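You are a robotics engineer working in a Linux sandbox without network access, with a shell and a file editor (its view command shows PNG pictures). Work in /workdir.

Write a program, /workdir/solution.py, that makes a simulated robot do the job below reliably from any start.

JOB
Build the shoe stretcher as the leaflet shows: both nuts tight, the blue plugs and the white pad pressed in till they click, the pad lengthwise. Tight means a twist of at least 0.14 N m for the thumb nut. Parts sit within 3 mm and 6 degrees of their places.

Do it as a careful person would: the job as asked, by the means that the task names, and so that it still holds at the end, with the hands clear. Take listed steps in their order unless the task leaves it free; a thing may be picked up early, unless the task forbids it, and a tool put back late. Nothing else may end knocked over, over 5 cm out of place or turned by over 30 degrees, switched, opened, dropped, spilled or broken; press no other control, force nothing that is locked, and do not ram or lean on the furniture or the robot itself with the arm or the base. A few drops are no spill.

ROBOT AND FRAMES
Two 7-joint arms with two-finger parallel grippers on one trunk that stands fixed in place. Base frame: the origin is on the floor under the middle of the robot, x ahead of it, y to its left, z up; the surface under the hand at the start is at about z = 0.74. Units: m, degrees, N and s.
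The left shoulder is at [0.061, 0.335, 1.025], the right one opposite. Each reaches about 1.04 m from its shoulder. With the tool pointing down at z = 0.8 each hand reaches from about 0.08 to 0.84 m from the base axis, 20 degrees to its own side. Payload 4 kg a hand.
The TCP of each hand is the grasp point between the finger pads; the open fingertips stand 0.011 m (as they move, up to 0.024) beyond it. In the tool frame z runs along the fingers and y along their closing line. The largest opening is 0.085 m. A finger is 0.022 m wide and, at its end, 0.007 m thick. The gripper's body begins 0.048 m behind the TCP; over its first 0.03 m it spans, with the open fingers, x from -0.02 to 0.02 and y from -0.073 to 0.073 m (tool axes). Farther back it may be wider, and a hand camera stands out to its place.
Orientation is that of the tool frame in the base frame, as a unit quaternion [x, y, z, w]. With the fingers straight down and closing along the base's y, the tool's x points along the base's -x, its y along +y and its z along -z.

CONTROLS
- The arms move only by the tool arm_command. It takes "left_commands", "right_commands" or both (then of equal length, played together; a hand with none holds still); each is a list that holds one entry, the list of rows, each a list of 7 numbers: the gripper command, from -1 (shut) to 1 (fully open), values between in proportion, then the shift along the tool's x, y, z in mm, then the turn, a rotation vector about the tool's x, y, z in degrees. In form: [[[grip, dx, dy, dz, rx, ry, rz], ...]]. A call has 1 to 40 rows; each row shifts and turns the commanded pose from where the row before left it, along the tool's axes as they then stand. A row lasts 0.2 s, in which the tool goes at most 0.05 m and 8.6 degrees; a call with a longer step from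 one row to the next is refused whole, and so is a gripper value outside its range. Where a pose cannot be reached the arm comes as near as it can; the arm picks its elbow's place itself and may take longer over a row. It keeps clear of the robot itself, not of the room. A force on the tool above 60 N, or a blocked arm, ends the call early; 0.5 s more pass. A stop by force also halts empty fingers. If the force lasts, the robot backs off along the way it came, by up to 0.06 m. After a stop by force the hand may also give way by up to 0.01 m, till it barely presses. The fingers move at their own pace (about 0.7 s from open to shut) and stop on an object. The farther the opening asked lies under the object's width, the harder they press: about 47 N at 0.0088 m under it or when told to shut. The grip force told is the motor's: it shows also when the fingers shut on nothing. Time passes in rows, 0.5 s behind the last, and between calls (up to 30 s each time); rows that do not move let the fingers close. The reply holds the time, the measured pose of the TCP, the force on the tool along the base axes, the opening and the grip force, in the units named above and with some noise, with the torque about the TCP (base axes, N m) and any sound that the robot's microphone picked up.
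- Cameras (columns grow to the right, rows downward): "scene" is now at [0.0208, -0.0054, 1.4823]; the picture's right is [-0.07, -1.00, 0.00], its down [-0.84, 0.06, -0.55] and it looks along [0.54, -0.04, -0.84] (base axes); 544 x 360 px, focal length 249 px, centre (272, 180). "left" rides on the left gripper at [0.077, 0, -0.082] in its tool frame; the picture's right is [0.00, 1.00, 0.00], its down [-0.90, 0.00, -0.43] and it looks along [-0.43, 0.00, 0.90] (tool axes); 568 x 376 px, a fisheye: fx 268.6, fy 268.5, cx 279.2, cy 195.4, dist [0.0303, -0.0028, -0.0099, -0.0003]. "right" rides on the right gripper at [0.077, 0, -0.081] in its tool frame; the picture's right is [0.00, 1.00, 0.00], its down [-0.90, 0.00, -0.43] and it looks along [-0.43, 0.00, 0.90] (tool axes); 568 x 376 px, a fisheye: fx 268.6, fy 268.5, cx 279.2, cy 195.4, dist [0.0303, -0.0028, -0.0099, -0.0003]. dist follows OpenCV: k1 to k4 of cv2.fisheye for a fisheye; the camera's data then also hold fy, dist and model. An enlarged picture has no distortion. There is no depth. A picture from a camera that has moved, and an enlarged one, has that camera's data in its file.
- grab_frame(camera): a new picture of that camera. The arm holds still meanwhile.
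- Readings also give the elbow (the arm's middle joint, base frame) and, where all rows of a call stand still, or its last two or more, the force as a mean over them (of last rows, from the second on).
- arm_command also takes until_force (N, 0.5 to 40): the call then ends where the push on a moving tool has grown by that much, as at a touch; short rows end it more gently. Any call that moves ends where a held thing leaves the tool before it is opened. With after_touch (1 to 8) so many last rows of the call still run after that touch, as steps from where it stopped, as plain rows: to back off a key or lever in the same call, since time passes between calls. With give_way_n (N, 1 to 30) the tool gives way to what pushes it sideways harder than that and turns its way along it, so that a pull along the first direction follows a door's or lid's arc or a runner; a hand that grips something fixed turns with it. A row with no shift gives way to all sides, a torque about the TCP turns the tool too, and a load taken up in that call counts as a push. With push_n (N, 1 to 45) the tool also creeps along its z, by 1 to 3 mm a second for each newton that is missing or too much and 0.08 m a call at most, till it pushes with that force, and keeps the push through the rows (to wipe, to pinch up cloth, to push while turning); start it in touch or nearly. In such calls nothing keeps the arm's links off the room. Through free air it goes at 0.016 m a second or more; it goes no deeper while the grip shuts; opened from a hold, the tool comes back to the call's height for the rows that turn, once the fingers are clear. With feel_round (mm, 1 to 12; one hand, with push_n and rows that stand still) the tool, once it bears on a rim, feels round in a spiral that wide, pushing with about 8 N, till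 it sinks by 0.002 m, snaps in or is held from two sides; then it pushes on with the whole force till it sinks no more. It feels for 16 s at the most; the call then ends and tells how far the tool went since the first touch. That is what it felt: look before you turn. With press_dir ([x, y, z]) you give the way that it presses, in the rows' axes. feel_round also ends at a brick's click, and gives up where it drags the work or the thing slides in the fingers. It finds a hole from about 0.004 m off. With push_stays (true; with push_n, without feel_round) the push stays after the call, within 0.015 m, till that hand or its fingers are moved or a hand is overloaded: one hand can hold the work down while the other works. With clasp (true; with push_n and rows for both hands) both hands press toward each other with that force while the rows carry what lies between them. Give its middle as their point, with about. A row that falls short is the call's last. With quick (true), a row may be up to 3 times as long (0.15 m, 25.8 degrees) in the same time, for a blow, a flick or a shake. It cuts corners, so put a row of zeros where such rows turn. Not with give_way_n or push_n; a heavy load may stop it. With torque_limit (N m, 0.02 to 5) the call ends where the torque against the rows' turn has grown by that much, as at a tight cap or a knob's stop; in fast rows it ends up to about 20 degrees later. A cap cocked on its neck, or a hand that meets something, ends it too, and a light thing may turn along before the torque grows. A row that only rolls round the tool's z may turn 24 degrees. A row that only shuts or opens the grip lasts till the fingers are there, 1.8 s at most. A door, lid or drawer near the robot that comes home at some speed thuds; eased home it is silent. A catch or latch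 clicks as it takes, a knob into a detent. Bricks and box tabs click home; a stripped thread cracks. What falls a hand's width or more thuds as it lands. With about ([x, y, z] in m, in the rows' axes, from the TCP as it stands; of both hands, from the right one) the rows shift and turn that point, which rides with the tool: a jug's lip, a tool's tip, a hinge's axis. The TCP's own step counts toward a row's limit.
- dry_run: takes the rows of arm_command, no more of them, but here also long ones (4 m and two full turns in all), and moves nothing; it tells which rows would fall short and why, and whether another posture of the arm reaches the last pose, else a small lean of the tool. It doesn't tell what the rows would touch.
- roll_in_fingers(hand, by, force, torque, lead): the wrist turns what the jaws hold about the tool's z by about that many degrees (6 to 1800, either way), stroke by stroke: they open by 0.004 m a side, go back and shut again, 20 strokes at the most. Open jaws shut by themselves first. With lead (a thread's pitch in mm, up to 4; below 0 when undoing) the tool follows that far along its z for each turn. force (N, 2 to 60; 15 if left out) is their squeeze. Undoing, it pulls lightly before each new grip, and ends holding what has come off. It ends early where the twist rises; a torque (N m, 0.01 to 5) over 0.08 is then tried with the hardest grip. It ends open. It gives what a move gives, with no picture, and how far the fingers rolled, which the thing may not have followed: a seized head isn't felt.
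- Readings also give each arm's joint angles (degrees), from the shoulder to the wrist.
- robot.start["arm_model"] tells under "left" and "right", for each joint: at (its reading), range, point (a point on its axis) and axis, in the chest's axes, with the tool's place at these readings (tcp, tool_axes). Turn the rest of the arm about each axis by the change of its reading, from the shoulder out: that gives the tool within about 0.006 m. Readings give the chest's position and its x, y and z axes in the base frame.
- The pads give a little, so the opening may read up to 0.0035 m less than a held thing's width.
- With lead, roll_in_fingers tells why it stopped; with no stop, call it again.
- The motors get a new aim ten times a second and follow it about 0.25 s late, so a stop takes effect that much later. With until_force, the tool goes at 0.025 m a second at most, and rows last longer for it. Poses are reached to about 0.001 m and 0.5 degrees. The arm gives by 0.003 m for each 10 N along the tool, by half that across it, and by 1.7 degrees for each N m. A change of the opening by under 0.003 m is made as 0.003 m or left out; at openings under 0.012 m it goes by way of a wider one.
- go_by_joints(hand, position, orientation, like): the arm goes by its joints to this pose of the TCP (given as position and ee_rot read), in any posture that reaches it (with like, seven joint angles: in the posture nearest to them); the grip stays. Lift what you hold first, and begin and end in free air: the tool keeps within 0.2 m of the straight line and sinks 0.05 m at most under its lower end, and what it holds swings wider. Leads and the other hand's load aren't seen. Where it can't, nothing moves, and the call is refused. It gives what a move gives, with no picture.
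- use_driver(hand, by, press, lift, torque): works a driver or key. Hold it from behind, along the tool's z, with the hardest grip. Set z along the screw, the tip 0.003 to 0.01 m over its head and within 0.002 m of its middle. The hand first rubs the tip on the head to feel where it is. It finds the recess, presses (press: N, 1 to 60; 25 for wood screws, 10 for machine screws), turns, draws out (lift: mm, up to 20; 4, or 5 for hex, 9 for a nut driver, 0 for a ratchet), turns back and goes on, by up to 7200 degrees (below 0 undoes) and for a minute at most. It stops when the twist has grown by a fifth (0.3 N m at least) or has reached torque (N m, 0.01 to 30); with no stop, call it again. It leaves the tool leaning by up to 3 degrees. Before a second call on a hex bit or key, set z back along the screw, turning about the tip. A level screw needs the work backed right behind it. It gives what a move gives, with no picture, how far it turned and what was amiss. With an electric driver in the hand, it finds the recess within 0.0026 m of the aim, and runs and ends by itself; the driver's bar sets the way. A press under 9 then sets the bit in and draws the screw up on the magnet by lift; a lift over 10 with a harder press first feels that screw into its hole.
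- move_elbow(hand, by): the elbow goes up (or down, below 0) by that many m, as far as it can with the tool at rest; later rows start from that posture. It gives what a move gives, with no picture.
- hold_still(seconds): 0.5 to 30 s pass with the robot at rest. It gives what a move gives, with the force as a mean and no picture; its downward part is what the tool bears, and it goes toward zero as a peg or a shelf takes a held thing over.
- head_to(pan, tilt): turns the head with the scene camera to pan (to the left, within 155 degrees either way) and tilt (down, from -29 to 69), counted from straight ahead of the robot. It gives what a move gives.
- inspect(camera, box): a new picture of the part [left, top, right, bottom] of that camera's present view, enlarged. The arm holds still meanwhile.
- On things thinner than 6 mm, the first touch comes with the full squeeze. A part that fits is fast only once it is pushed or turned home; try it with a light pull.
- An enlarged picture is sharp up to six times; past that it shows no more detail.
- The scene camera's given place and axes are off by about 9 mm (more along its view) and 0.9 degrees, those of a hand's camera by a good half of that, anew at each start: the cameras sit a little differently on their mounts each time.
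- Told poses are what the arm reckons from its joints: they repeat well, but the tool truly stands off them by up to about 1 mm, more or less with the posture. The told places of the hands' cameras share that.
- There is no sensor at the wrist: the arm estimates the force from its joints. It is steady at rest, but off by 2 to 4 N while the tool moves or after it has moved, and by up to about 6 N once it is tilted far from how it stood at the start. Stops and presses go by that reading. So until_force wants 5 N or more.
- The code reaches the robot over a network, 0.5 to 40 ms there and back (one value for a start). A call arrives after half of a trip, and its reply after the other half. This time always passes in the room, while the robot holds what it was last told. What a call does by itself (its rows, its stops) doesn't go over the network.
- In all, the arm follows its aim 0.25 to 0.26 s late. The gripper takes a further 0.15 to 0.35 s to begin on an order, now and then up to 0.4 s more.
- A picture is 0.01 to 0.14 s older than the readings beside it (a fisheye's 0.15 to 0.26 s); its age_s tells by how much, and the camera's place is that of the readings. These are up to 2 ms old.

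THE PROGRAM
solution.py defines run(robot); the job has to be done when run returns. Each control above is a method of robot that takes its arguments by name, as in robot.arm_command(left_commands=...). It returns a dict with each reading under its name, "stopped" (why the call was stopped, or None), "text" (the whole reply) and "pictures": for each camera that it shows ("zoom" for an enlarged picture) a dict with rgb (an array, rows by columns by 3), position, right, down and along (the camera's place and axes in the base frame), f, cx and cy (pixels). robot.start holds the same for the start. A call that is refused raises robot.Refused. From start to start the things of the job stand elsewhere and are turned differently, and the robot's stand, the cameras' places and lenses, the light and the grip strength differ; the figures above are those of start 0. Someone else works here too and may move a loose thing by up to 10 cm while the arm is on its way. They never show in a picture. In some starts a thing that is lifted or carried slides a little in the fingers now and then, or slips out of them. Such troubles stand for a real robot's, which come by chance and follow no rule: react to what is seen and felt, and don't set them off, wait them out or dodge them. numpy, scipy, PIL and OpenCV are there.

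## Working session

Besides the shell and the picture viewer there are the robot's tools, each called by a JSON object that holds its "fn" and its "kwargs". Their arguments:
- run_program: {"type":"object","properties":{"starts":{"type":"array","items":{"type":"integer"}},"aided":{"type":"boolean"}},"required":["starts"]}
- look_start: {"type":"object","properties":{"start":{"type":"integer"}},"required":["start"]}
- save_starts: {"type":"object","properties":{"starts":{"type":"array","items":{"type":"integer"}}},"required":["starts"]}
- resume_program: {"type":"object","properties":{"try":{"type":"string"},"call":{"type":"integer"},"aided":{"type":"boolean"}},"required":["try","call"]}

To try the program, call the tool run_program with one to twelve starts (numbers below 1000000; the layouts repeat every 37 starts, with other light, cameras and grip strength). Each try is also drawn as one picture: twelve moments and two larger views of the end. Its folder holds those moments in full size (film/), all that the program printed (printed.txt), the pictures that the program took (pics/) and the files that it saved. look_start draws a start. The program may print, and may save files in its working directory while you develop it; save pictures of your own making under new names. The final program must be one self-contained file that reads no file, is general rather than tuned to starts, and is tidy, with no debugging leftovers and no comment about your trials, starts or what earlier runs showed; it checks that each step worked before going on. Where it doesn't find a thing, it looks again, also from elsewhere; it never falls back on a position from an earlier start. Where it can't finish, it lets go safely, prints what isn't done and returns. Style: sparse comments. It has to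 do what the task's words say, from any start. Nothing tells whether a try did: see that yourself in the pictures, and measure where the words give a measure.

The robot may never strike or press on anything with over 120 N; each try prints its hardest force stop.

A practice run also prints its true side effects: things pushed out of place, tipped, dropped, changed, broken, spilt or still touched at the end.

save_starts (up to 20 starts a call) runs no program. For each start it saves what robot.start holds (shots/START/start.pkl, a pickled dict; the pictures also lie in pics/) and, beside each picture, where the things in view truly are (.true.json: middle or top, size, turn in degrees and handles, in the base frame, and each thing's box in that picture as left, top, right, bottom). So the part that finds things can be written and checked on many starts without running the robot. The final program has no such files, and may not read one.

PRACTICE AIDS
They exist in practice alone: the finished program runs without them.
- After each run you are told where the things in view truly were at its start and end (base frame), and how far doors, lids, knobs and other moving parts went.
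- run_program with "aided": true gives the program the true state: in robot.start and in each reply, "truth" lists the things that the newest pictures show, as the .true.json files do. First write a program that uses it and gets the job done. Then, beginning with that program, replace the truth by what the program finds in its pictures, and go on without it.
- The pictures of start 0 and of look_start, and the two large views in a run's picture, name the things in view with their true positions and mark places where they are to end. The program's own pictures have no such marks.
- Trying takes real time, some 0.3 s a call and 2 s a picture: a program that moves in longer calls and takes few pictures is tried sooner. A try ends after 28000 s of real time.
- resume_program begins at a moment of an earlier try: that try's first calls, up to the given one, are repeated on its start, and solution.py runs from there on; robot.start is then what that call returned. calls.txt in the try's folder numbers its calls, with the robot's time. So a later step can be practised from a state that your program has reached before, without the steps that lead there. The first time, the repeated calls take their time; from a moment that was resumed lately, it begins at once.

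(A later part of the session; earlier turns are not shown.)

```bash
cd /workdir && cat src/e_world.py src/f_hand.py
```

```text
# ---------------------------------------------------------------- what lies where

KIT = {SPINDLE: 1, BAR: 1, RACK: 1, LEFT_TOE: 1, RIGHT_TOE: 1, HEEL: 1, PLATE: 1, CRADLE: 1, PAD: 1, NUT: 2, SPACER: 2, PLUG: 3}
FIXTURES = (RACK, CRADLE, REST, LEAFLET)
LYING, PROPPED = (15, 15, 0.1, 0.02, 0.02, 15), (15, 15, 5, 5, 5, 15)
NEARBY = grid(range(-7, 8), range(-7, 8), [0]) * 1.5
CERTAIN = 0.92

# Colours by which a small part shows on top of a large one.
ON_TOP = "grey", "brass"


@functools.lru_cache(maxsize=8)
def colour_masks(view):
    """Sunlight washes the colours out; things then show only as "white", or as a "speck" or "stain" on their surroundings."""
    warm, blue, red, light = (view.tone(name, 1) for name in ("warm", "blue", "red", "light"))
    cool = warm < np.percentile(warm, 45)
    warm, blue, red, light = (tone - np.median(tone[cool]) for tone in (warm, blue, red, light))
    window = min(int(30 * view.scale(view.on_plane(view.centre, TABLE))), 100) * 2 + 1
    grey = ndimage.binary_fill_holes(ndimage.binary_opening((warm > 0.11) & (warm < 0.62) & (light > -0.1))).astype(np.uint8)
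    grey = cv2.morphologyEx(grey, cv2.MORPH_OPEN, cv2.getStructuringElement(cv2.MORPH_ELLIPSE, (window // 5 | 1,) * 2))
    local = view.tone("edge", 1) - np.log(cv2.medianBlur(np.ascontiguousarray(view.rgb, np.uint8), window) + np.float32(12))
    return {"table": (abs(warm) < 0.1) & (abs(red) < 0.08), "any": warm > 0.11, "wood": warm > 0.4, "red": red > 0.6,
            "black": (warm > 0.08) & (light < -0.25) & (red < 0.55), "blue": blue > 0.3,
            "white": light > np.percentile(light, 99) - 0.04, "speck": (local @ TONES["warm"] > 0.08) | (local @ TONES["light"] > 0.1),
            "stain": local @ TONES["dark"] > 0.25, "grey": grey > 0, "brass": (warm > 0.4) & (warm - 2.8 * red > 0.15)}


def cover(view, bodies, margin=1):
    """The pixels covered by convex bodies, each given by its corners."""
    mask = np.zeros(view.rgb.shape[:2], np.uint8)
    for corners in bodies:
        if ((corners - view.eye) @ view.camera[:3, 2]).max() > 0:
            cv2.fillConvexPoly(mask, cv2.convexHull(view.project(corners).round().astype(np.int32)), 1)
    return cv2.dilate(mask, np.ones((2 * margin + 1,) * 2)) > 0


def silhouette(shape, T, view):
    """The pixels that a shape's main solids cover, and their area were the picture boundless."""
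    bodies = [apply(T, solid.corners) for solid in shape.solids[:2]]
    return cover(view, bodies, 0), sum(ConvexHull(view.project(corners)).volume for corners in bodies)


def blobs(mask):
    count, labels = cv2.connectedComponents(cv2.morphologyEx(mask.astype(np.uint8), cv2.MORPH_OPEN, np.ones((3, 3))))
    sizes = np.bincount(labels.ravel())
    return [np.argwhere(labels == k)[:, ::-1] for k in range(1, count) if sizes[k] > 40]


def in_sight(shape, T, view, screens=()):
    """The part of a shape's outline that this view can show."""
    shown = sum(view.holds(view.project(apply(T, edges[:, 0]))).sum() for _, edges in outline_of(shape, screens)(view, T))
    return shown / max(sum(len(edges) for _, edges in shape.edges(apply(inv(T), view.eye))), 1)


def outline_of_work(parts, screens=()):
    """The joint outline of fitted parts, in the bar's frame."""
    def outline(view, T):
        posed = [Thing(part.shape, T @ part.seat) for part in parts]
        return [(tone, edges @ part.seat[:3, :3].T + np.outer(X, part.seat[:3, 3])) for part, thing in zip(parts, posed)
                for tone, edges in outline_of(part.shape, [*screens, *(set(posed) - {thing})], part.shape.small)(view, thing.pose)]
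    return outline


def turned(T, centre, axis, angles):
    return [nudged(T, np.append([0, 0, 0], axis * degrees), centre) for degrees in angles]


def best_fit(outline, views, poses, offsets, blur, slack, tries=3, pivot=None):
    """Sweep each pose over the offsets, then refine the most promising."""
    scores = np.array([sweep(outline, views, T, offsets, blur) for T in poses])
    starts = [shift(*offsets[scores[k].argmax()]) @ poses[k] for k in np.argsort(-scores.max(1))[:tries]]
    reaches = 2.5 * blur, 1.5 * blur, blur, 0.7, 0.5
    return max((refine(outline, views, T, slack, reaches, pivot) for T in starts), key=lambda fit: fit[1])


def lay(outline, shape, rest, views, spots):
    """The best fit of a shape that lies on the table in this way, with its anchor over one of the spots."""
    lever = np.linalg.norm(shape.corners - shape.anchor, axis=1).max()
    blur = np.clip(lever / 12, 1.5, 4)
    middle = spots.mean(0)
    offsets = np.unique(((spots - middle) / blur).round(), axis=0) * blur
    span = 360 / len(shape.spins) if abs(rest[2, 2]) > 0.9 else 360
    poses = [shift(*middle[:2], TABLE) @ turn(Z, yaw) @ rest for yaw in np.arange(0, span, np.degrees(2 * blur / lever))]
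    return best_fit(outline, views, poses, offsets[np.argsort(np.linalg.norm(offsets, axis=1))[:500]], blur, LYING)


def settle(outline, shape, T, view, views, height=0.0):
    """Fit a thing seen at this height flat on the table, or on top of something, or tilted, where that is clearly better."""
    anchor = apply(T, shape.anchor)
    ray = (view.eye - anchor) / (view.eye - anchor)[2]
    views = [other for other in views if other is view or in_sight(shape, T, other) > 0.5]
    low, high = (shift(*ray * (z - height)) @ T for z in (0, 56))
    raised = best_fit(outline, views, [high], np.outer(np.arange(-56, 0, 2), ray), 2, (15, 15, 5, 0.02, 0.02, 15))
    fits = [(*refine(outline, views, low, LYING), 0), (*raised, 0.15 if raised[0][2, 3] > low[2, 3] + 3 else 1)]
    if fits[0][1] < 0.8 and shape.radius * view.scale(anchor) > (60 if shape.small else 0):
        along = unit(T[:3, np.ptp(shape.corners, axis=0).argmax()] * [1, 1, 0] + 0.01 * X)
        for U, (axis, tilts) in itertools.product((T, raised[0]), ((along, (-35, -14, 14, 35)), (np.cross(Z, along), (-7, 7)))):
            pivot = apply(U, shape.anchor)
            fits += [(*refine(outline, views, start, PROPPED, (6, 4, 3, 2, 1, 0.7), pivot), 0.2) for start in turned(U, pivot, axis, tilts)]
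    return max(((U, share - doubt) for U, share, doubt in fits if apply(U, shape.corners)[:, 2].min() > TABLE - 3 or not doubt),
               key=lambda fit: fit[1])


class World:
    def __init__(self):
        self.things, self.last_seen = [], []
        self.table = None

    def all(self, shape):
        return [thing for thing in self.things if thing.shape is shape]

    def others(self, *left_out):
        return [thing for thing in self.things if thing not in left_out]

    def missing(self):
        return [shape for shape, count in KIT.items() if len(self.all(shape)) < count]

    def loose(self, shape):
        return [thing for thing in self.all(shape) if thing.seat is None]

    @property
    def work(self):
        """The bar and the parts fitted to it."""
        return [thing for thing in self.things if thing.seat is not None]

    def on_seat(self, seat):
        return next((thing for thing in self.things if thing.seat is seat), None)

    def forget(self, thing):
        self.last_seen.append(np.append(thing.centre[:2], TABLE))
        if thing in self.things and thing.seat is None:
            self.things.remove(thing)

    def put_work(self, T):
        for thing in self.work:
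            thing.pose = T @ thing.seat

    def inside_table(self, points):
        return -functools.reduce(np.maximum, (points[..., :2] @ edge[:2] + edge[2] for edge in self.table.equations))

    def find_table(self, views):
        patches = [view.on_plane(max(found, key=len)[::7], TABLE)[:, :2]
                   for view in views if (found := blobs(ndimage.binary_erosion(colour_masks(view)["table"], iterations=2)))]
        self.table = ConvexHull(np.concatenate(patches))

    def find_leaflet(self, views):
        poses = [shift(850, 0, TABLE) @ turn(Z, yaw) for yaw in range(-42, 43, 3)]
        offsets = grid(range(-160, 300, 8), range(-400, 400, 12), [0])
        bare_table = cKDTree(self.table.points)
        offsets = offsets[bare_table.query((offsets + 850 * X + LEAFLET.centre)[:, :2])[0] > 50]
        T, share = best_fit(outline_of(LEAFLET), [view for view in views if view.eye[0] > 600], poses, offsets, 6, LYING)
        if share > 0.5:
            self.things.append(Thing(LEAFLET, T))

    def unexplained(self, shape, colour, view):
        """The pixels in which a new thing of this shape could show, and those of them that have this colour."""
        ground = [np.array([(*self.table.points[k], TABLE) for k in self.table.vertices])]
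        known = [thing for thing in self.things if colour not in ("red", "black", "blue") or thing.shape in (shape, LEAFLET)]
        if colour in ON_TOP:
            known = [thing for thing in known if thing.shape in (SPACER, NUT, PAD, LEAFLET) or (thing.shape, colour) == (SPINDLE, "brass")]
            ground = [np.concatenate(thing.corners + grid((-15, 15), (-15, 15), [0])[:, None]) for thing in self.others(*known)]
        bodies = [apply(thing.pose, solid.corners) for thing in known for solid in thing.shape.solids]
        bodies += [apply(view.tool, grid(*box.T)) for box in gripper_boxes(view.width)[:FINGER_BOXES]]
        room = cover(view, ground, 0) & ~cover(view, bodies, 2)
        return room, room & colour_masks(view)[colour]

    def patches(self, shape, colour, views):
        """Unexplained patches of about the shape's size, the likeliest first, each from two views at most."""
        found = []
        for view in views:
            for pixels in blobs(self.unexplained(shape, colour, view)[1]):
                place = view.on_plane(pixels.mean(0), TABLE + 10) - 10 * Z
                ratio = len(pixels) / silhouette(shape, shift(*place) @ shape.rests[0], view)[1]
                if 0.3 < ratio < 8:
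                    found.append((abs(np.log(ratio / 1.15)) + angle(view.eye - place, Z) / 100, place, view, pixels))
        kept = []
        for _, place, view, pixels in sorted(found, key=lambda patch: patch[0]):
            if sum(np.linalg.norm(place - other[0]) < 20 for other in kept) < 2:
                kept.append((place, view, pixels))
        return kept[:10]

    def explain(self, shape, colour, rest, view, pixels, views):
        """The pose in which a shape lying in this way fits a patch best, how well, and how well in all views."""
        spots = view.on_plane(pixels, TABLE + apply(rest, shape.anchor)[2])
        outline = outline_of(shape, self.things, colour in ON_TOP)
        T, share = lay(outline_of(shape, (), colour in ON_TOP), shape, rest, views if shape is SPINDLE else [view], spots)
        if share < 0.3 or in_sight(shape, T, view) < 0.6:
            return T, 0.0, 0.0
        T, agreement = settle(outline, shape, T, view, views)
        room, mask = self.unexplained(shape, colour, view)
        seen, share = refine(outline, [view], T, LYING, (3, 3))
        inside, area = silhouette(shape, seen, view)
        around = ndimage.binary_dilation(inside, iterations=5) & ~ndimage.binary_dilation(inside, iterations=2)
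        fill = (inside & mask).sum() / max((inside & room).sum(), 0.5 * area) - 0.7 * (around & mask).sum() / max(around.sum(), 1)
        return T, fill * share, agreement

    def discover(self, views, tumbled):
        """Look for the things that are not known: the clear cases only, or in all ways that they can lie."""
        for shape in self.missing():
            fits = (self.explain(shape, colour, rest, view, pixels, views) + (rest is shape.rests[0],) for colour in shape.colours.split()
                    for _, view, pixels in self.patches(shape, colour, views) for rest in shape.rests[:None if tumbled else 1])
            for T, score, _, _ in sorted(fits, key=lambda fit: -fit[1] - 0.7 * fit[2] - 0.1 * fit[3]) if tumbled else fits:
                apart = all(np.linalg.norm(apply(T, shape.centre) - thing.centre) > 12 for thing in self.things)
                if apart and score > (0.5 if tumbled else 0.75):
                    self.add(shape, T)
                if shape not in self.missing():
                    break

    def add(self, shape, T):
        self.things.append(Thing(shape, T))
        if shape is SPINDLE and abs(T[2, 3] - TABLE - 20) < 3 and not self.all(REST):
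            self.things.append(Thing(REST, T @ shift(0, 0, -20)))

    def refit(self, thing, views):
        """Fit a loose thing about where and how it is thought to lie."""
        shape, T, centre = thing.shape, thing.pose, thing.centre
        lying = min(shape.rests, key=lambda rest: angle(rest[2, :3], T[2, :3]) + abs(TABLE + rest[2, 3] - T[2, 3]))
        if angle(lying[2, :3], T[2, :3]) < 12 and abs(TABLE + apply(lying, shape.centre)[2] - centre[2]) < 2.5:
            T = nudged(T, np.append([0, 0, 0], rotvec(swing(T[:3, :3] @ lying[2, :3], Z))), centre)
            T[2, 3] = TABLE + lying[2, 3]
        yaws = [0] if shape.spins is ROUND and abs(T[2, 2]) > 0.9 else np.arange(-3, 4) * min(100 / shape.radius, 10)
        return best_fit(thing.outline(self.others(thing)), views, turned(T, centre, Z, yaws), NEARBY, 1.2, LYING, 2, centre)

    def confirm(self, thing, views, close=False, least=0.55):
        """Measure a loose thing, from close by in all ways that it can lie; forget it if it is gone."""
        shape, view, outline = thing.shape, views[0], thing.outline(self.others(thing))
        T, share = self.refit(thing, views)
        dbg('  as thought',round(share,2))
        for rest in shape.rests if close and share < CERTAIN else ():
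            rest = shift(0, 0, thing.height) @ rest
            spot = view.on_plane(view.project(apply(thing.pose, shape.anchor)), TABLE + apply(rest, shape.anchor)[2])
            U, other = settle(outline, shape, lay(thing.outline(), shape, rest, [view], spot + NEARBY)[0], view, views, thing.height)
            if other > share + 0.04 and in_sight(shape, U, view) > 0.5:
                T, share = U, other
        dbg('confirm',thing.shape.name,[v.n for v in views],delta(thing.pose,T,thing.centre),round(share,2))
        if share > least:
            thing.pose = T
        else:
            self.forget(thing)
        return share > least

    def find_work(self, views):
        """Find the stretcher again after it may have been moved."""
        bar, spread = self.all(BAR)[0], range(-120, 121, 4)
        T, share = best_fit(outline_of_work(self.work, self.others(*self.work)), views, turned(bar.pose, bar.centre, Z, range(-45, 46, 3)),
                            grid(spread, spread, [0]), 3, LYING)
        dbg('find_work',views[0].n,delta(bar.pose,T),round(share,2))
        if share > 0.45:
            self.put_work(T)
        return share > 0.45

    def update(self, views):
        if self.work and (seen := [view for view in views if in_sight(BAR, self.all(BAR)[0].pose, view) > 0.6]):
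            self.find_work(seen)
        for thing in self.others(*self.work):
            seen = [view for view in views if in_sight(thing.shape, thing.pose, view, self.others(thing)) > 0.7]
            if seen and thing.shape not in FIXTURES:
                self.confirm(thing, seen)
        self.discover(views, tumbled=True)


# ---------------------------------------------------------------- moving a hand

def lean_and_yaw(hand, T, roll):
    """Split an orientation into a lean from straight down and a yaw, unwound to suit wrist roll angle `roll`."""
    lean = swing(-Z, T[:3, 2])
    yaw = heading((inv(lean) @ T)[:3, 0])
    expected = heading(T[:3, 3] - WRIST * T[:3, 2] - shoulder(hand)) - SIDE[hand] * roll
    return rotvec(lean), expected + wrap(yaw - expected)


def between(A, B, step_mm, step_deg):
    far, turned = gap(A, B)
    count = int(max(far / step_mm, turned / step_deg)) + 1
    spin = rotvec(inv(A) @ B)
    return [shift(*(B[:3, 3] - A[:3, 3]) * t) @ A @ turn(spin, t) for t in np.arange(1, count + 1) / count]


class Hand:
    def __init__(self, robot, name):
        self.robot, self.name, self.reply = robot, name, robot.start
        self.opening, self.snapped, self.stuck = OPEN, False, False
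        self.load, self.hold, self.load_width = None, None, 0.0
        self.home, self.clearing = pointing_down([520, 440 * SIDE[name], TABLE + 210], 0), [500, 200 * SIDE[name], TABLE + 230]
        self.bias = np.zeros(2)
        picture = robot.start["pictures"][name]
        self.lens = picture["f"], np.array([picture["cx"], picture["cy"]]), np.array(np.shape(picture["rgb"])[1::-1])
        camera = self.told_camera(picture)
        tool = camera @ inv(CAMERA_AXES)
        tool[:3, 3] = self.reading("position") * 1000
        self.told_mount = self.mount = inv(tool) @ camera

    @staticmethod
    def told_camera(picture):
        along = unit(picture["along"])
        return frame(np.array(picture["position"]) * 1000, unit(np.cross(along, picture["right"])), along)

    def reading(self, what):
        return np.array(self.reply[f"{self.name}_{what}"], float)

    @property
    def pose(self):
        T = shift(*self.reading("position") * 1000)
        T[:3, :3] = Rotation.from_quat(self.reading("ee_rot")).as_matrix()
        return T

    @property
    def level(self):
        return self.pose[2, 3]

    @property
    def width(self):
        return float(self.reading("width")) * 1000

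    @property
    def twisted(self):
        """Whether the shoulder or the wrist has flipped, or the arm could not follow."""
        return self.stuck or self.reading("joint angles")[[1, 5]].min() < 0

    def upright(self, position):
        """The pose that points down at this position with the least turn."""
        return pointing_down(position, lean_and_yaw(self.name, self.pose, 0)[1])

    def call(self, control, **arguments):
        """Use a control, keeping track of the load; returns why the arm stopped, or None."""
        self.reply = getattr(self.robot, control)(**arguments)
        stopped = self.reply["stopped"]
        self.snapped |= any(line.startswith("heard") and "snap" in line for line in self.reply["text"].splitlines())
        heard(self,control)
        if self.load:
            self.load.pose = self.pose @ self.hold
            if "left the tool" in (stopped or "") or self.width < 0.6 * self.load_width:
                lost, self.load = self.load, None
                raise Trouble(f"the {lost.shape.name} slipped out of the fingers", lost)
        return stopped

    def follow(self, poses, settle=0, **options):
        """Play the poses as rows, then `settle` rows that stand still."""
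        grip = float(np.clip(self.opening / 42.5 - 1, -1, 1))
        steps = [inv(A) @ B for A, B in itertools.pairwise([self.pose, *poses])] + [np.eye(4)] * settle
        rows = [[grip, *S[:3, 3].round(5).tolist(), *rotvec(S).round(5).tolist()] for S in steps]
        for first in range(0, len(rows), 40):
            if stopped := self.call("arm_command", **{f"{self.name}_commands": [rows[first:first + 40]]}, **options):
                return stopped
        return None

    def move(self, goal, step=30.0, settle=0, **options):
        return self.follow(between(self.pose, goal, step, 8.0), settle, **options)

    def close_in(self, goal):
        """Go to goal along the tool in short moves, which average out the arm's play."""
        for count, back in enumerate((6, 4, 2, 0), 1):
            T = goal @ shift(0, 0, -back)
            self.move(T @ shift(*(inv(T) @ self.pose)[:2, 3] * (1 - 1 / count)), 8, 1)

    def rise(self, by, step=15.0, settle=0, **options):
        return self.move(shift(0, 0, by) @ self.pose, step, settle, **options)

    def spiral(self, radii, turns, level):
        """Sink to this level in shrinking circles, which draws a pin that has play in a hole to its middle."""
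        path = np.linspace([radii[0], 0], [radii[1], level - self.level], 10 * turns + 1)[1:]
        self.follow([shift(*spot * radius, z) @ self.pose for spot, (radius, z) in zip(itertools.cycle(circle(1, 10)), path)])

    def feel_for_hole(self):
        """Press lightly and go round in growing circles; tells whether the load sank."""
        level = self.level
        for radius, press in ((0.7, 1.3), (1.1, 0.2), (1.5, 0), (1.9, 0), (2.4, 0)):
            ring, T = circle(radius, 10), shift(0, 0, -press) @ self.pose
            self.follow([shift(x, y) @ T for x, y in (*ring, *ring[:2])] + turned(T, self.load.pose[:3, 3], Z * radius, (1, 1, -1, -1, 0)))
            dbg('   feel',radius,round(self.pose[2,3]-level,1),self.reading('force'))
            if self.level < level - 0.9:
                return True
        return False

    def lower(self, level):
        """Lower the load past rims and shoulders; tells whether the tool got down to this level."""
        for _ in range(4):
            self.rise(level - 1.5 - self.level, 2.5, 1, until_force=7)
            dbg('  lowered',round(self.pose[2,3]-level,1),self.reading('force'),sounds(self))
            if self.level < level + 1.8 or not self.feel_for_hole():
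                break
        return self.level < level + 1.8

    def press(self, *forces):
        """Push with each force in turn till something snaps; tells whether it did."""
        for force in forces:
            if not self.snapped:
                self.follow([], 7, push_n=force)
                dbg('  press',force,round(self.level,1),self.reading('force'),sounds(self))
        return self.snapped

    def ease_off(self):
        self.follow([], 5, push_n=5)

    def set_opening(self, opening, settle=1):
        self.opening = opening
        self.follow([], settle)

    def grasp(self, thing, aim, hold, width):
        hold = shift(*(inv(self.pose) @ aim)[:3, 3] * [1, 0, 1]) @ hold
        self.set_opening(0, 2)
        dbg('  grasp',round(self.width,1),width,self.reading('grip_force'))
        if abs(self.width - width) > 3.5 or self.width < 1.5:
            raise Trouble(f"the fingers missed the {thing.shape.name}", thing)
        self.load, self.hold, self.load_width = thing, hold, width

    def release(self, room):
        self.load = None
        self.set_opening(min(self.width + room, OPEN), 2)

    def repose(self):
        """Go by the joints into a good posture, where there is room for that."""
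        self.stuck, goal = False, pointing_down(self.clearing, 0)
        self.call("go_by_joints", hand=self.name, position=(goal[:3, 3] / 1000).tolist(),
                  orientation=Rotation.from_matrix(goal[:3, :3]).as_quat().tolist(), like=best_posture(self.name, goal).tolist())

    def roll(self, by, torque):
        stopped = self.call("roll_in_fingers", hand=self.name, by=by, torque=torque, lead=float(np.sign(by)))
        self.opening = self.width
        return stopped

    def arc(self, start, goal, step=35.0):
        """Poses from start to goal that turn the way the wrist joint allows, and lean only near the end that needs it."""
        lean0, yaw0 = lean_and_yaw(self.name, start, self.reading("joint angles")[6])
        lean1, yaw1 = lean_and_yaw(self.name, goal, best_posture(self.name, goal)[6])
        if self.twisted:
            yaw1 = yaw0 + wrap(yaw1 - yaw0)
        lead = np.clip((np.linalg.norm(lean1) - np.linalg.norm(lean0)) / 80, -1, 1)
        count = int(max(gap(start, goal)[0] * (1 + abs(lead)) / step, (np.linalg.norm(lean1 - lean0) + abs(yaw1 - yaw0)) / 8)) + 1
        return [shift(*(start + (goal - start) * t * (1 + lead * (1 - t)))[:3, 3]) @ turn(lean0 * (1 - t) + lean1 * t)
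                @ pointing_down([0, 0, 0], yaw0 * (1 - t) + yaw1 * t) for t in np.arange(1, count + 1) / count]

    def shoot(self, target, radius):
        """An enlarged picture of the ball of this radius around target."""
        f, middle, size = self.lens
        c = apply(inv(self.pose @ self.mount), target)
        centre = middle + f * np.radians(angle(c, Z)) * unit(c[:2])
        half = max(f * np.arctan(radius / np.linalg.norm(c)), 30)
        centre = np.clip(centre, np.minimum(half, size / 2), np.maximum(size - half, size / 2))
        box = [int(v) for v in (*np.maximum(centre - half, 0), *np.minimum(centre + half, size))]
        picture = self.robot.inspect(camera=self.name, box=box)["pictures"]["zoom"]
        tool = self.told_camera(picture) @ inv(self.told_mount)
        return View(picture, tool @ self.mount, tool, OPEN if self.width > 84 else self.width)

    def shoot_ahead(self, target, radius):
        """The same with the target and the view in the tool's frame."""
        view = self.shoot(apply(self.pose, target), radius)
        view.camera, view.tool = self.mount, np.eye(4)
        return view

    def find_mount(self):
        """Measure where the camera truly sits from how it sees the fingers."""
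        self.set_opening(OPEN, 2)
        views = [self.shoot_ahead([0, y, -6], 27) for y in (-46, 46)]
        self.set_opening(30, 3)
        views.append(self.shoot_ahead([0, 0, 4], 36))
        self.set_opening(OPEN)
        offsets = grid(range(-14, 15, 2), range(-14, 15, 2), range(-27, 28, 3)) @ self.mount[:3, :3].T
        ranked = offsets[np.argsort(-sweep(finger_outline, views, np.eye(4), offsets, 0.8))[:6]]
        T, share = max((refine(finger_outline, views, shift(*offset), (9, 9, 9, 2, 2, 2), (2, 1, 0.6, 0.3, 0.3))
                        for offset in ranked), key=lambda fit: fit[1])
        if share > 0.7:
            self.mount = inv(T) @ self.mount
        return share > 0.7
```

```bash
cd /workdir && cat src/g_plan.py
```

```text
# ---------------------------------------------------------------- planning

# A grip, in the part's frame: the point between the pads, the closing line, the width, and how far the tips reach past the point.
Grip = collections.namedtuple("Grip", "point axis width depth")
Grasp = collections.namedtuple("Grasp", "cost hand thing pose hold width on_stem use")
Step = collections.namedtuple("Step", "shape seat entry")

# The grip by which a part is fitted, from above.
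FITTING_GRIP = {BAR: Grip((STUD_X, 0, 42), Y, 54, 20), SPINDLE: Grip((-25, 0, 0), Y, 8, 8), HEEL: Grip((2, 0, 27), Y, 55.7, 10),
                LEFT_TOE: Grip((58, 3.5, 17), Y, 39, 6), RIGHT_TOE: Grip((58, -3.5, 17), Y, 39, 6),
                SPACER: Grip((0, 0, 6.5), Y, 16, 5.5), PLATE: Grip((0, 0, 4.3), X, 22, 3.7), NUT: Grip((0, 0, 9), Y, 21.5, 7),
                PLUG: Grip((0, 0, 6), Y, 16, 4.5), PAD: Grip((0, 0, 6), Y, 19, 3.7)}

# A part that lies the wrong way up is turned over by passing it from one of these grips to the other hand.
GIVING_GRIPS = {PLUG: [Grip((0, 0, -12), Y, 5, 10.5)], PAD: [Grip((0, 0, -12), axis, 5, 10.5) for axis in (X, Y)],
                NUT: [Grip((0, 0, -8), Y, 14, 11.3)],
                **{toe: [Grip((x, y * side, 17), axis, 34.3, 9) for x in (4, 111) for axis, y in ((Y, 1.3), (Z, -4))]
                   for toe, side in zip(TOES, (1, -1))}}
TAKING_GRIP = FITTING_GRIP | {NUT: FITTING_GRIP[NUT]._replace(depth=3.5)}

# These serve only to carry a part to a better place.
SPARE_GRIPS = {SPINDLE: [Grip((x, 0, 0), Y, 8, 6) for x in (-55, 10, 45)],
               HEEL: [Grip((-2.5, 0, 22), X, 58, 6), Grip((0, 0, 23), Z, 46, 5)],
               PLATE: [Grip((0, 0, 4.3), Y, 70, 3.7)], PLUG: [Grip((0, 0, 4), Y, 16, 6), Grip((0, 0, 2), Z, 22, 6)],
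               PAD: [Grip((0, 0, 4), X, 34, 5), Grip((0, 0, 4), Y, 19, 5)], SPACER: [Grip((0, 0, 4), Z, 8, 5)],
               NUT: [Grip((0, 0, 6), Z, 12, 5), Grip((0, 0, 5), Y, 21.5, 6)]}
PUSH_FITS = PLUG, PAD

# How the fingers stand in a grasp: their lean, and how far their lower edge may lie from the grip's point.
CENTRED = [(lean, (11, 8, 6, 4)) for lean in (0, 10, -10, 20, -20, 30, -30, 40, -40, 48, -48)]
OFF_CENTRE = [(lean, [edge]) for lean in (1, -1, 12, -12, 24, -24) for edge in (4, 18 if abs(lean) > 1 else 8)]

# The leaflet's steps: where each part sits on the bar, and how far above that it first meets its pins.
TOE_SEATS = {side: shift(STUD_X, STUD_Y * side, DECK) for side in (1, -1)}
STEPS = ([Step(SPINDLE, shift(-15.5, 0, 15), 14), Step(HEEL, shift(-75, 0, DECK), 24)]
         + [Step(shape, TOE_SEATS[side], STUD_TOP - DECK) for shape, side in zip(TOES, (1, -1))]
         + [Step(SPACER, shift(STUD_X, STUD_Y * side, 38), 24) for side in (1, -1)] + [Step(PLATE, shift(STUD_X, 0, 46), 16)]
         + [Step(NUT, shift(STUD_X, STUD_Y * side, 51), 11) for side in (1, -1)]
         + [Step(shape, TOE_SEATS[side] @ shift(*SOCKETS[side][k], 34), 9)
            for shape, side, k in ((PLUG, 1, 0), (PLUG, 1, 1), (PLUG, -1, 1), (PAD, -1, 0))])
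FOOTPRINT = np.concatenate([grid(range(-190, 50, 30), (-25, 25), [0]), grid(range(50, 211, 32), (-45, 0, 45), [0])])

# Where a hand can keep the work from turning: the place on the bar, the way outward, and the opening.
STEADYING_PLACES = (((-72, 0, 28), -1, 64), ((185, 26, 31), 1, 43))

BOX_MARGINS = np.array([0] * 6 + [3] * 6 + [4, 8, 8, 12, 12])


def box_gaps(T, width, points):
    """How far the points stay from each box of a hand at pose T."""
    boxes, points = gripper_boxes(width), apply(inv(T), points)
    points = points[(abs(points - [30, 0, -150]) < [125, 130, 230]).all(1)]
    outside = np.maximum(np.maximum(boxes[:, None, 0] - points, points - boxes[:, None, 1]), 0)
    return np.sqrt(np.square(outside).sum(2).min(1, initial=50.0 ** 2))


def hand_cloud(T, width):
    return apply(T, np.concatenate([grid(*(np.linspace(a, b, int((b - a) / (5 if high[2] > -40 else 12)) + 2) for a, b in zip(low, high)))
                                    for low, high in gripper_boxes(width)]))


class Obstacles:
    def __init__(self, world, left_out=(), extra=()):
        self.world = world
        self.points = np.concatenate([np.zeros((1, 3)), *(thing.cloud for thing in world.others(*left_out)), *extra])

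    def tree(self):
        return cKDTree(self.points)

    def clearance(self, hand, T, width):
        """How far a hand keeps from the things, the table and the wall along the table's right edge."""
        corners = apply(T, np.array([grid(*box.T) for box in gripper_boxes(width)]))
        gaps = box_gaps(T, width, self.points)
        gaps[2:] = np.minimum(gaps[2:], 3 * (corners[2:, :, 2].min(1) - TABLE - BOX_MARGINS[2:] / 2))
        outermost = min(corners[..., 1].min() + 20, outer_elbow(T) - 20 if hand.name == "right" else 0)
        return min((gaps - BOX_MARGINS).min(), outermost - self.world.table.min_bound[1])

    def load_clearance(self, shape, T):
        points = apply(T, shape.cloud[::3])
        return min(self.tree.query(points, distance_upper_bound=50)[0].min(), 1.5 * (points[:, 2].min() - TABLE))


def floor_room(world, left_out):
    """A function that tells how far points on the table are from all things and from where the stretcher will stand."""
    points = [thing.cloud for thing in world.others(*left_out)]
    points += [apply(bar.pose, FOOTPRINT) for bar in world.all(BAR) if bar.seat is not None]
    tree = cKDTree(np.unique((np.concatenate(points)[:, :2] / 5).round(), axis=0) * 5)
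    return lambda spots: np.minimum(tree.query(spots[..., :2])[0], world.inside_table(spots) - 45)


def tool_on(grip, down, aside=0.0, depth=None):
    """The tool's pose in the part's frame for a grip made along `down`."""
    return frame(grip.point, grip.axis, down) @ shift(aside, 0, (depth or grip.depth) - fingertip(grip.width))


def fitting_hold(shape, grips=FITTING_GRIP):
    return inv(tool_on(grips[shape], -Z))


def reach_down(grip, height, lean, edges):
    """How far aside and how deep a leaning finger can cover a point at this height, so far from its lower edge, or None."""
    sin, cos = abs(np.sin(np.radians(lean))), np.cos(np.radians(lean))
    for edge in edges:
        depth = min(grip.depth, (height - edge * sin) / cos)
        if depth >= min(0.8 * grip.depth, 0.45 * edge):
            return -np.sign(lean) * (11 - edge), depth
    return None


def grasps(hands, thing):
    """All reachable grasps of a lying thing, each with its use: to fit it, to pass it on or only to carry it."""
    shape, floor = thing.shape, max(thing.corners[:, 2].min(), TABLE - 0.5)
    upright, raised = thing.pose[2, 2] > 0.9, thing.height > 3
    grips = [(grip, "carry" if upright else "pass", (1, -1)) for grip in GIVING_GRIPS.get(shape, [])]
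    grips += [(grip, "carry", (1, -1)) for grip in SPARE_GRIPS.get(shape, [])]
    if shape not in PUSH_FITS or upright:
        grips += [(FITTING_GRIP[shape], "fit" if upright else "carry", [1]), (FITTING_GRIP[shape], "carry", [-1] * (len(shape.spins) == 1))]
    for (grip, use, signs), spin in itertools.product(grips, shape.spins):
        pose = thing.pose @ turn(Z, spin)
        up, on_stem = pose[2, :3], grip.point[2] < 0
        if abs(up @ grip.axis) > 0.5 or (spin and grip.axis[2]):
            continue
        for sign, (lean, edges), tilt in itertools.product(signs, CENTRED + OFF_CENTRE, (0, 5, -5, 10, -10, 15, -15)):
            drop = abs(np.sin(np.radians(tilt))) * (grip.width + 12) + abs(up @ grip.axis) * (grip.width / 2 + 14)
            drop += 2 * (raised and len(edges) == 1)
            if (on_stem and lean) or not (place := reach_down(grip, apply(pose, grip.point)[2] - floor - 0.7 - drop, lean, edges)):
                continue
            down = apply(turn(grip.axis * sign, -lean), unit(grip.axis * (up @ grip.axis) - up))
            square = tool_on(grip._replace(axis=grip.axis * sign), down, *place)
            tool = turned(square, np.array(grip.point), square[:3, 0], [tilt])[0]
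            # A tilted grasp stays tilted, unless the part is round about that axis.
            true = tilt == 0 or shape is SPINDLE or (on_stem and abs(up[2]) < 0.2 and shape is not PAD)
            T, hold = pose @ tool, inv(turn(Z, spin) @ (square if true else tool))
            for hand in hands:
                cost = max(strain(hand.name, T), strain(hand.name, shift(0, 0, 110) @ T))
                cost += abs(lean) / 8 + abs(tilt) / 1.5 + 5 * (on_stem and not true) + 10 * (len(edges) == 1)
                if cost < np.inf:
                    yield Grasp(cost, hand, thing, T, hold, grip.width, on_stem, use if true and lean == 0 else "carry")


def approach_room(obstacles, grasp):
    """The best spare opening for a grasp, and what the tightness of the place costs."""
    best = 0, np.inf
    for room, tightness in ((5, 6), (9, 2), (14, 0)):
        opening = min(grasp.width + room, OPEN)
        if any(obstacles.clearance(grasp.hand, grasp.pose @ shift(0, 0, -back), opening) < room / 4 + back / 15 for back in (0, 25, 50)):
            break
        best = room, tightness
    return best


def cheapest(options, extra_cost, limit=2000):
    """The option with the least first item plus extra cost, which is only worked out where it can matter."""
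    best, lowest = None, np.inf
    for option in sorted(options, key=lambda option: option[0])[:limit]:
        if option[0] >= lowest:
            break
        cost = option[0] + extra_cost(option)
        if cost < lowest:
            best, lowest = option, cost
    return best


def stretch(hand, points):
    """A rough cost for working with the tool pointing down over these points."""
    span = np.linalg.norm((points - shoulder(hand))[..., :2], axis=-1)
    return np.where((span < 695) & (span > 290), (np.maximum(span - 600, 0) / 60) ** 2, np.inf)


def flat_poses(xs, ys, yaws):
    spins = np.array([turn(Z, yaw) for yaw in yaws])
    return (np.array([shift(*spot) for spot in grid(xs, ys, [TABLE])])[:, None] @ spins).reshape(-1, 4, 4)


def apply_all(poses, points):
    return np.einsum("nij,kj->nki", poses[:, :3, :3], points) + poses[:, None, :3, 3]


def building_sites(world, bar):
    """Poses for the bar with room for the whole stretcher in reach of both hands, the best first."""
    poses = np.concatenate([[bar.pose], flat_poses(range(330, 660, 15), range(-250, 251, 25), range(0, 360, 10))])
    room = floor_room(world, [bar])(apply_all(poses, FOOTPRINT)).min(1)
    cost = np.where(room > 8, (np.maximum(60 - room, 0) / 12) ** 2, np.inf)
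    cost += np.linalg.norm(poses[:, :3, 3] - bar.centre, axis=1) / 300 - poses[:, :3, 0] @ bar.pose[:3, 0]
    cost += 12 * poses[:, 0, 0] ** 2
    cost[0] -= 4
    for step in STEPS:
        spots = apply_all(poses, [apply(step.seat, FITTING_GRIP[step.shape].point)])[:, 0]
        side = sum(thing.centre[1] for thing in world.all(step.shape)) * (-1 if step.shape in PUSH_FITS else 1)
        cost += np.minimum(*(stretch(hand, spots) + 4 * (side * SIDE[hand] < 0) for hand in HANDS))
    return [poses[k] for k in np.argsort(cost)[:12] if cost[k] < np.inf]


def next_rest(shape, hold):
    """The most usual way of lying into which a hand that leans about its closing line can put a part: its rank and its spin."""
    options = [(rank, up @ hold[2, :3], spin) for rank, rest in enumerate(shape.rests) for spin in shape.spins
               for up in [(rest @ turn(Z, spin))[2, :3]] if abs(up @ hold[1, :3]) < 0.35 and (rank or shape is not SPINDLE)]
    return min((option for option in options if option[1] < -0.55), default=(None, 0, 0))[::2]


def resting_places(world, thing, carrier, takers, rest):
    """Free places to which the carrier can bring a part for one of the takers, the best first."""
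    poses = flat_poses(range(360, 700, 30), range(-510, 511, 30), range(0, 360, 30)) @ rest
    box = grid(*zip(thing.shape.corners.min(0), thing.shape.centre, thing.shape.corners.max(0)))
    room = floor_room(world, [thing])(apply_all(poses, box[::2])).min(1)
    centres = apply_all(poses, [thing.shape.centre])[:, 0]
    cost = np.where(room > 20, (np.maximum(65 - room, 0) / 15) ** 2, np.inf) + np.linalg.norm(centres - thing.centre, axis=1) / 150
    cost += np.maximum(world.table.min_bound[1] + 250 - centres[:, 1], 0) / 20
    # A part that is still to be turned over is best left with its top to one side, the way the hands lean best.
    cost += 3 * abs(poses[:, 0, :3] @ thing.shape.rests[0][2, :3])
    cost += np.min([stretch(hand.name, centres) for hand in takers], 0).clip(0, 30) + stretch(carrier.name, centres) / 4
    cost -= np.einsum("nij,ij->n", poses[:, :3, :3], thing.pose[:3, :3]) / 10
    return [poses[k] for k in np.argsort(cost)[:100] if cost[k] < np.inf]


def first_place(hand, hold, width, places, obstacles):
    """The first of the places where this hand can let go, raised as far as leaning fingers need."""
    pads = np.concatenate([grid(*box.T) for box in gripper_boxes(width)[:2]])
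    for place in places:
        place = shift(0, 0, max(TABLE + 0.5 - apply(place @ inv(hold), pads)[:, 2].min(), 0)) @ place
        T = place @ inv(hold)
        if T[2, 2] < -0.55 and max(strain(hand.name, T), strain(hand.name, shift(0, 0, 110) @ T)) < 8:
            if obstacles.clearance(hand, T, min(width + 14, OPEN)) > 4:
                return place
    return None


def freeing_move(world, hands, thing, chance):
    """How the shut fingers get a hemmed-in part into the open: the hand, its first and last pose, and whether it drags or pushes."""
    room, others, everything = floor_room(world, [thing]), Obstacles(world, [thing]), Obstacles(world)
    cloud, options = thing.cloud[::5], []
    top = np.append(thing.centre[:2], cloud[:, 2].max())
    costs = {True: chance.uniform(0, 6), False: chance.uniform(0, 6)}
    for bearing, length in itertools.product(heading(thing.pose[:3, 0]) + np.arange(0, 360, 15), (35, 70)):
        way = apply(turn(Z, bearing), X)
        rubbing = [np.mean(others.tree.query(cloud + way * far, distance_upper_bound=9)[0] < 5) for far in np.linspace(0, length, 6)]
        gain = np.minimum(room(cloud + way * length), 40).mean() - np.minimum(room(cloud), 40).mean() - 100 * (max(rubbing) - rubbing[0])
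        behind = np.append((top + way * (((cloud - top) @ way).min() - 20))[:2], cloud[:, 2].min() + 2)
        spots = [(behind + np.cross(Z, way) * aside, False) for aside in (0, 8, -8)] + [(top + way * ahead, True) for ahead in (0, 7)]
        for hand, yaw, lean, (spot, drags) in itertools.product(hands, range(0, 360, 90), (0, 20, 35), spots):
            T = shift(*spot + lean / 5 * Z) @ turn(Y, -lean) @ pointing_down(fingertip(0) * Z, bearing + yaw)
            U = shift(*way * length) @ T
            if gain > 1 and (thing.height < 3 if drags else room(behind) > 6):
                cost = max(strain(hand.name, T), strain(hand.name, U)) + lean / 5 + 3 * (yaw % 180 == 0) + costs[drags] - gain
                options.append((cost, hand, T, U, drags))

    def blocked(option):
        _, hand, T, U, drags = option
        gaps = itertools.chain(((others if drags else everything).clearance(hand, T @ shift(0, 0, -back), 0) for back in (0, 25, 50)),
                               (others.clearance(hand, pose, 0) for pose in between(T, U, 15, 8)))
        return 0 if all(free > (1.5 if drags else 3) for free in gaps) else np.inf

    best = cheapest(options, blocked)
    return best and best[1:]


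def steadying_pose(world, helpers, seat):
    """Which hand can stand astride an end of the work while the nut on this seat is turned, its pose and its opening."""
    bar, options = world.all(BAR)[0].pose, []
    for helper, (point, outward, opening), lean in itertools.product(helpers, STEADYING_PLACES, (20, 28, 36)):
        T = bar @ frame(point, -Y * outward, apply(turn(Y, lean * outward), -Z)) @ shift(0, 0, 4 - fingertip(opening))
        crossing = -(T[1, 3] - (bar @ seat)[1, 3]) * SIDE[helper.name]
        cost = max(strain(helper.name, T), strain(helper.name, shift(0, 0, 70) @ T)) + crossing / 30 + abs(lean - 28) / 8
        if crossing < 30:
            options.append((cost + 6 * helpers.index(helper), helper, T, opening))
    obstacles = Obstacles(world, world.work)
    best = cheapest(options, lambda option: 0 if obstacles.clearance(*option[1:]) > 4 else np.inf)
    if not best:
        raise Trouble("the stretcher cannot be steadied")
    return best[1:]


def meeting(world, giver, taker):
    """Tool poses for passing the giver's load to the taker, and the part's turn about its axis in the taker's grip."""
    shape, side = giver.load.shape, SIDE[giver.name]
    middle = np.array([480, max(world.table.min_bound[1] + 770, 0), TABLE])
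    spots = middle + grid(range(-60, 121, 30), range(-60, 91, 30), [0])
    room = np.minimum(floor_room(world, [giver.load])(spots), 90)
    spot = spots[np.argmax(room - np.linalg.norm(spots - middle, axis=1) / 4)]
    obstacles, options = Obstacles(world, [giver.load]), []
    for spin in shape.spins:
        across = giver.hold @ turn(Z, spin) @ inv(fitting_hold(shape, TAKING_GRIP))
        gaps = box_gaps(across, TAKING_GRIP[shape].width + 12, hand_cloud(np.eye(4), giver.width)) - BOX_MARGINS
        if gaps[2:].min() < 2 or gaps[:2].min() < 0.5:
            continue
        ways = itertools.product((spot, middle), (90, 150), (0, 25, 45, 65, 90), (0, -25, 25), range(0, 360, 45))
        for place, height, lean, bearing, roll in ways:
            T = turn(Z, bearing) @ turn(X, -side * lean) @ pointing_down([0, 0, 0], roll)
            T = shift(*place + height * Z - apply(T @ giver.hold, shape.centre)) @ T
            U = T @ across
            if U[2, 2] < 0.2 and U[1, 2] * side > 0.3 and min(T[2, 0], U[2, 0]) > -0.75:
                cost = strain(giver.name, T) + strain(taker.name, U) + height / 50 - 2 * U[2, 0] + 2 * (place is middle)
                options.append((cost + 2 * max(T[1, 2], U[1, 2]), T, U, spin))

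    def unfit(option):
        poses = [(hand, T @ shift(0, 0, back)) for hand, T in zip((giver, taker), option[1:3]) for back in (0, -70)]
        free = obstacles.load_clearance(shape, option[1] @ giver.hold) > 25
        return 0 if free and all(strain(hand.name, T) < 12 and obstacles.clearance(hand, T, 60) > 15 for hand, T in poses) else np.inf

    best = cheapest(options, unfit)
    if not best:
        raise Trouble(f"the {shape.name} cannot be passed on")
    return best[1:]


def route(hand, goal, obstacles):
    """Poses that take the hand and its load to goal, no higher than needed."""
    start, options = hand.pose, []
    width = max(hand.width, hand.opening)

    def clearance(T):
        room = obstacles.clearance(hand, T, width)
        return min(room, obstacles.load_clearance(hand.load.shape, T @ hand.hold)) if hand.load else room

    for pull, height in itertools.product((0, 90, 200), (65, 95, 125, 165, 230, 340)):
        ends = [shift(*unit((shoulder(hand.name) - T[:3, 3]) * [1, 0.3, 0]) * pull * (T[0, 3] > 600)) @ T for T in (start, goal)]
        A, B = (shift(0, 0, max(TABLE + height - T[2, 3], 0)) @ T for T in ends)
        if strain(hand.name, B) == np.inf:
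            continue
        up, over, down = between(start, A, 30, 8), hand.arc(A, B), between(B, goal, 30, 8)
        awkward = np.mean([strain(hand.name, T) == np.inf for T in over])
        worst = min(clearance(T) + max(0, 16 - min(gap(T, start)[0], gap(T, goal)[0]) / 3) for T in over)
        worst = min([worst] + [clearance(T) + 14 for T in up + down])
        poses = up + [A] * (len(up) > 1) + over + [B] * (len(down) > 1) + down
        options.append((min(worst - 15, 8 - 3 * awkward) if awkward else worst, poses))
        if options[-1][0] > 16:
            break
    worst, poses = max(options, key=lambda option: option[0], default=(0, None))
    if worst < 5:
        raise Trouble(f"the {hand.name} hand has no free way")
    return poses
```

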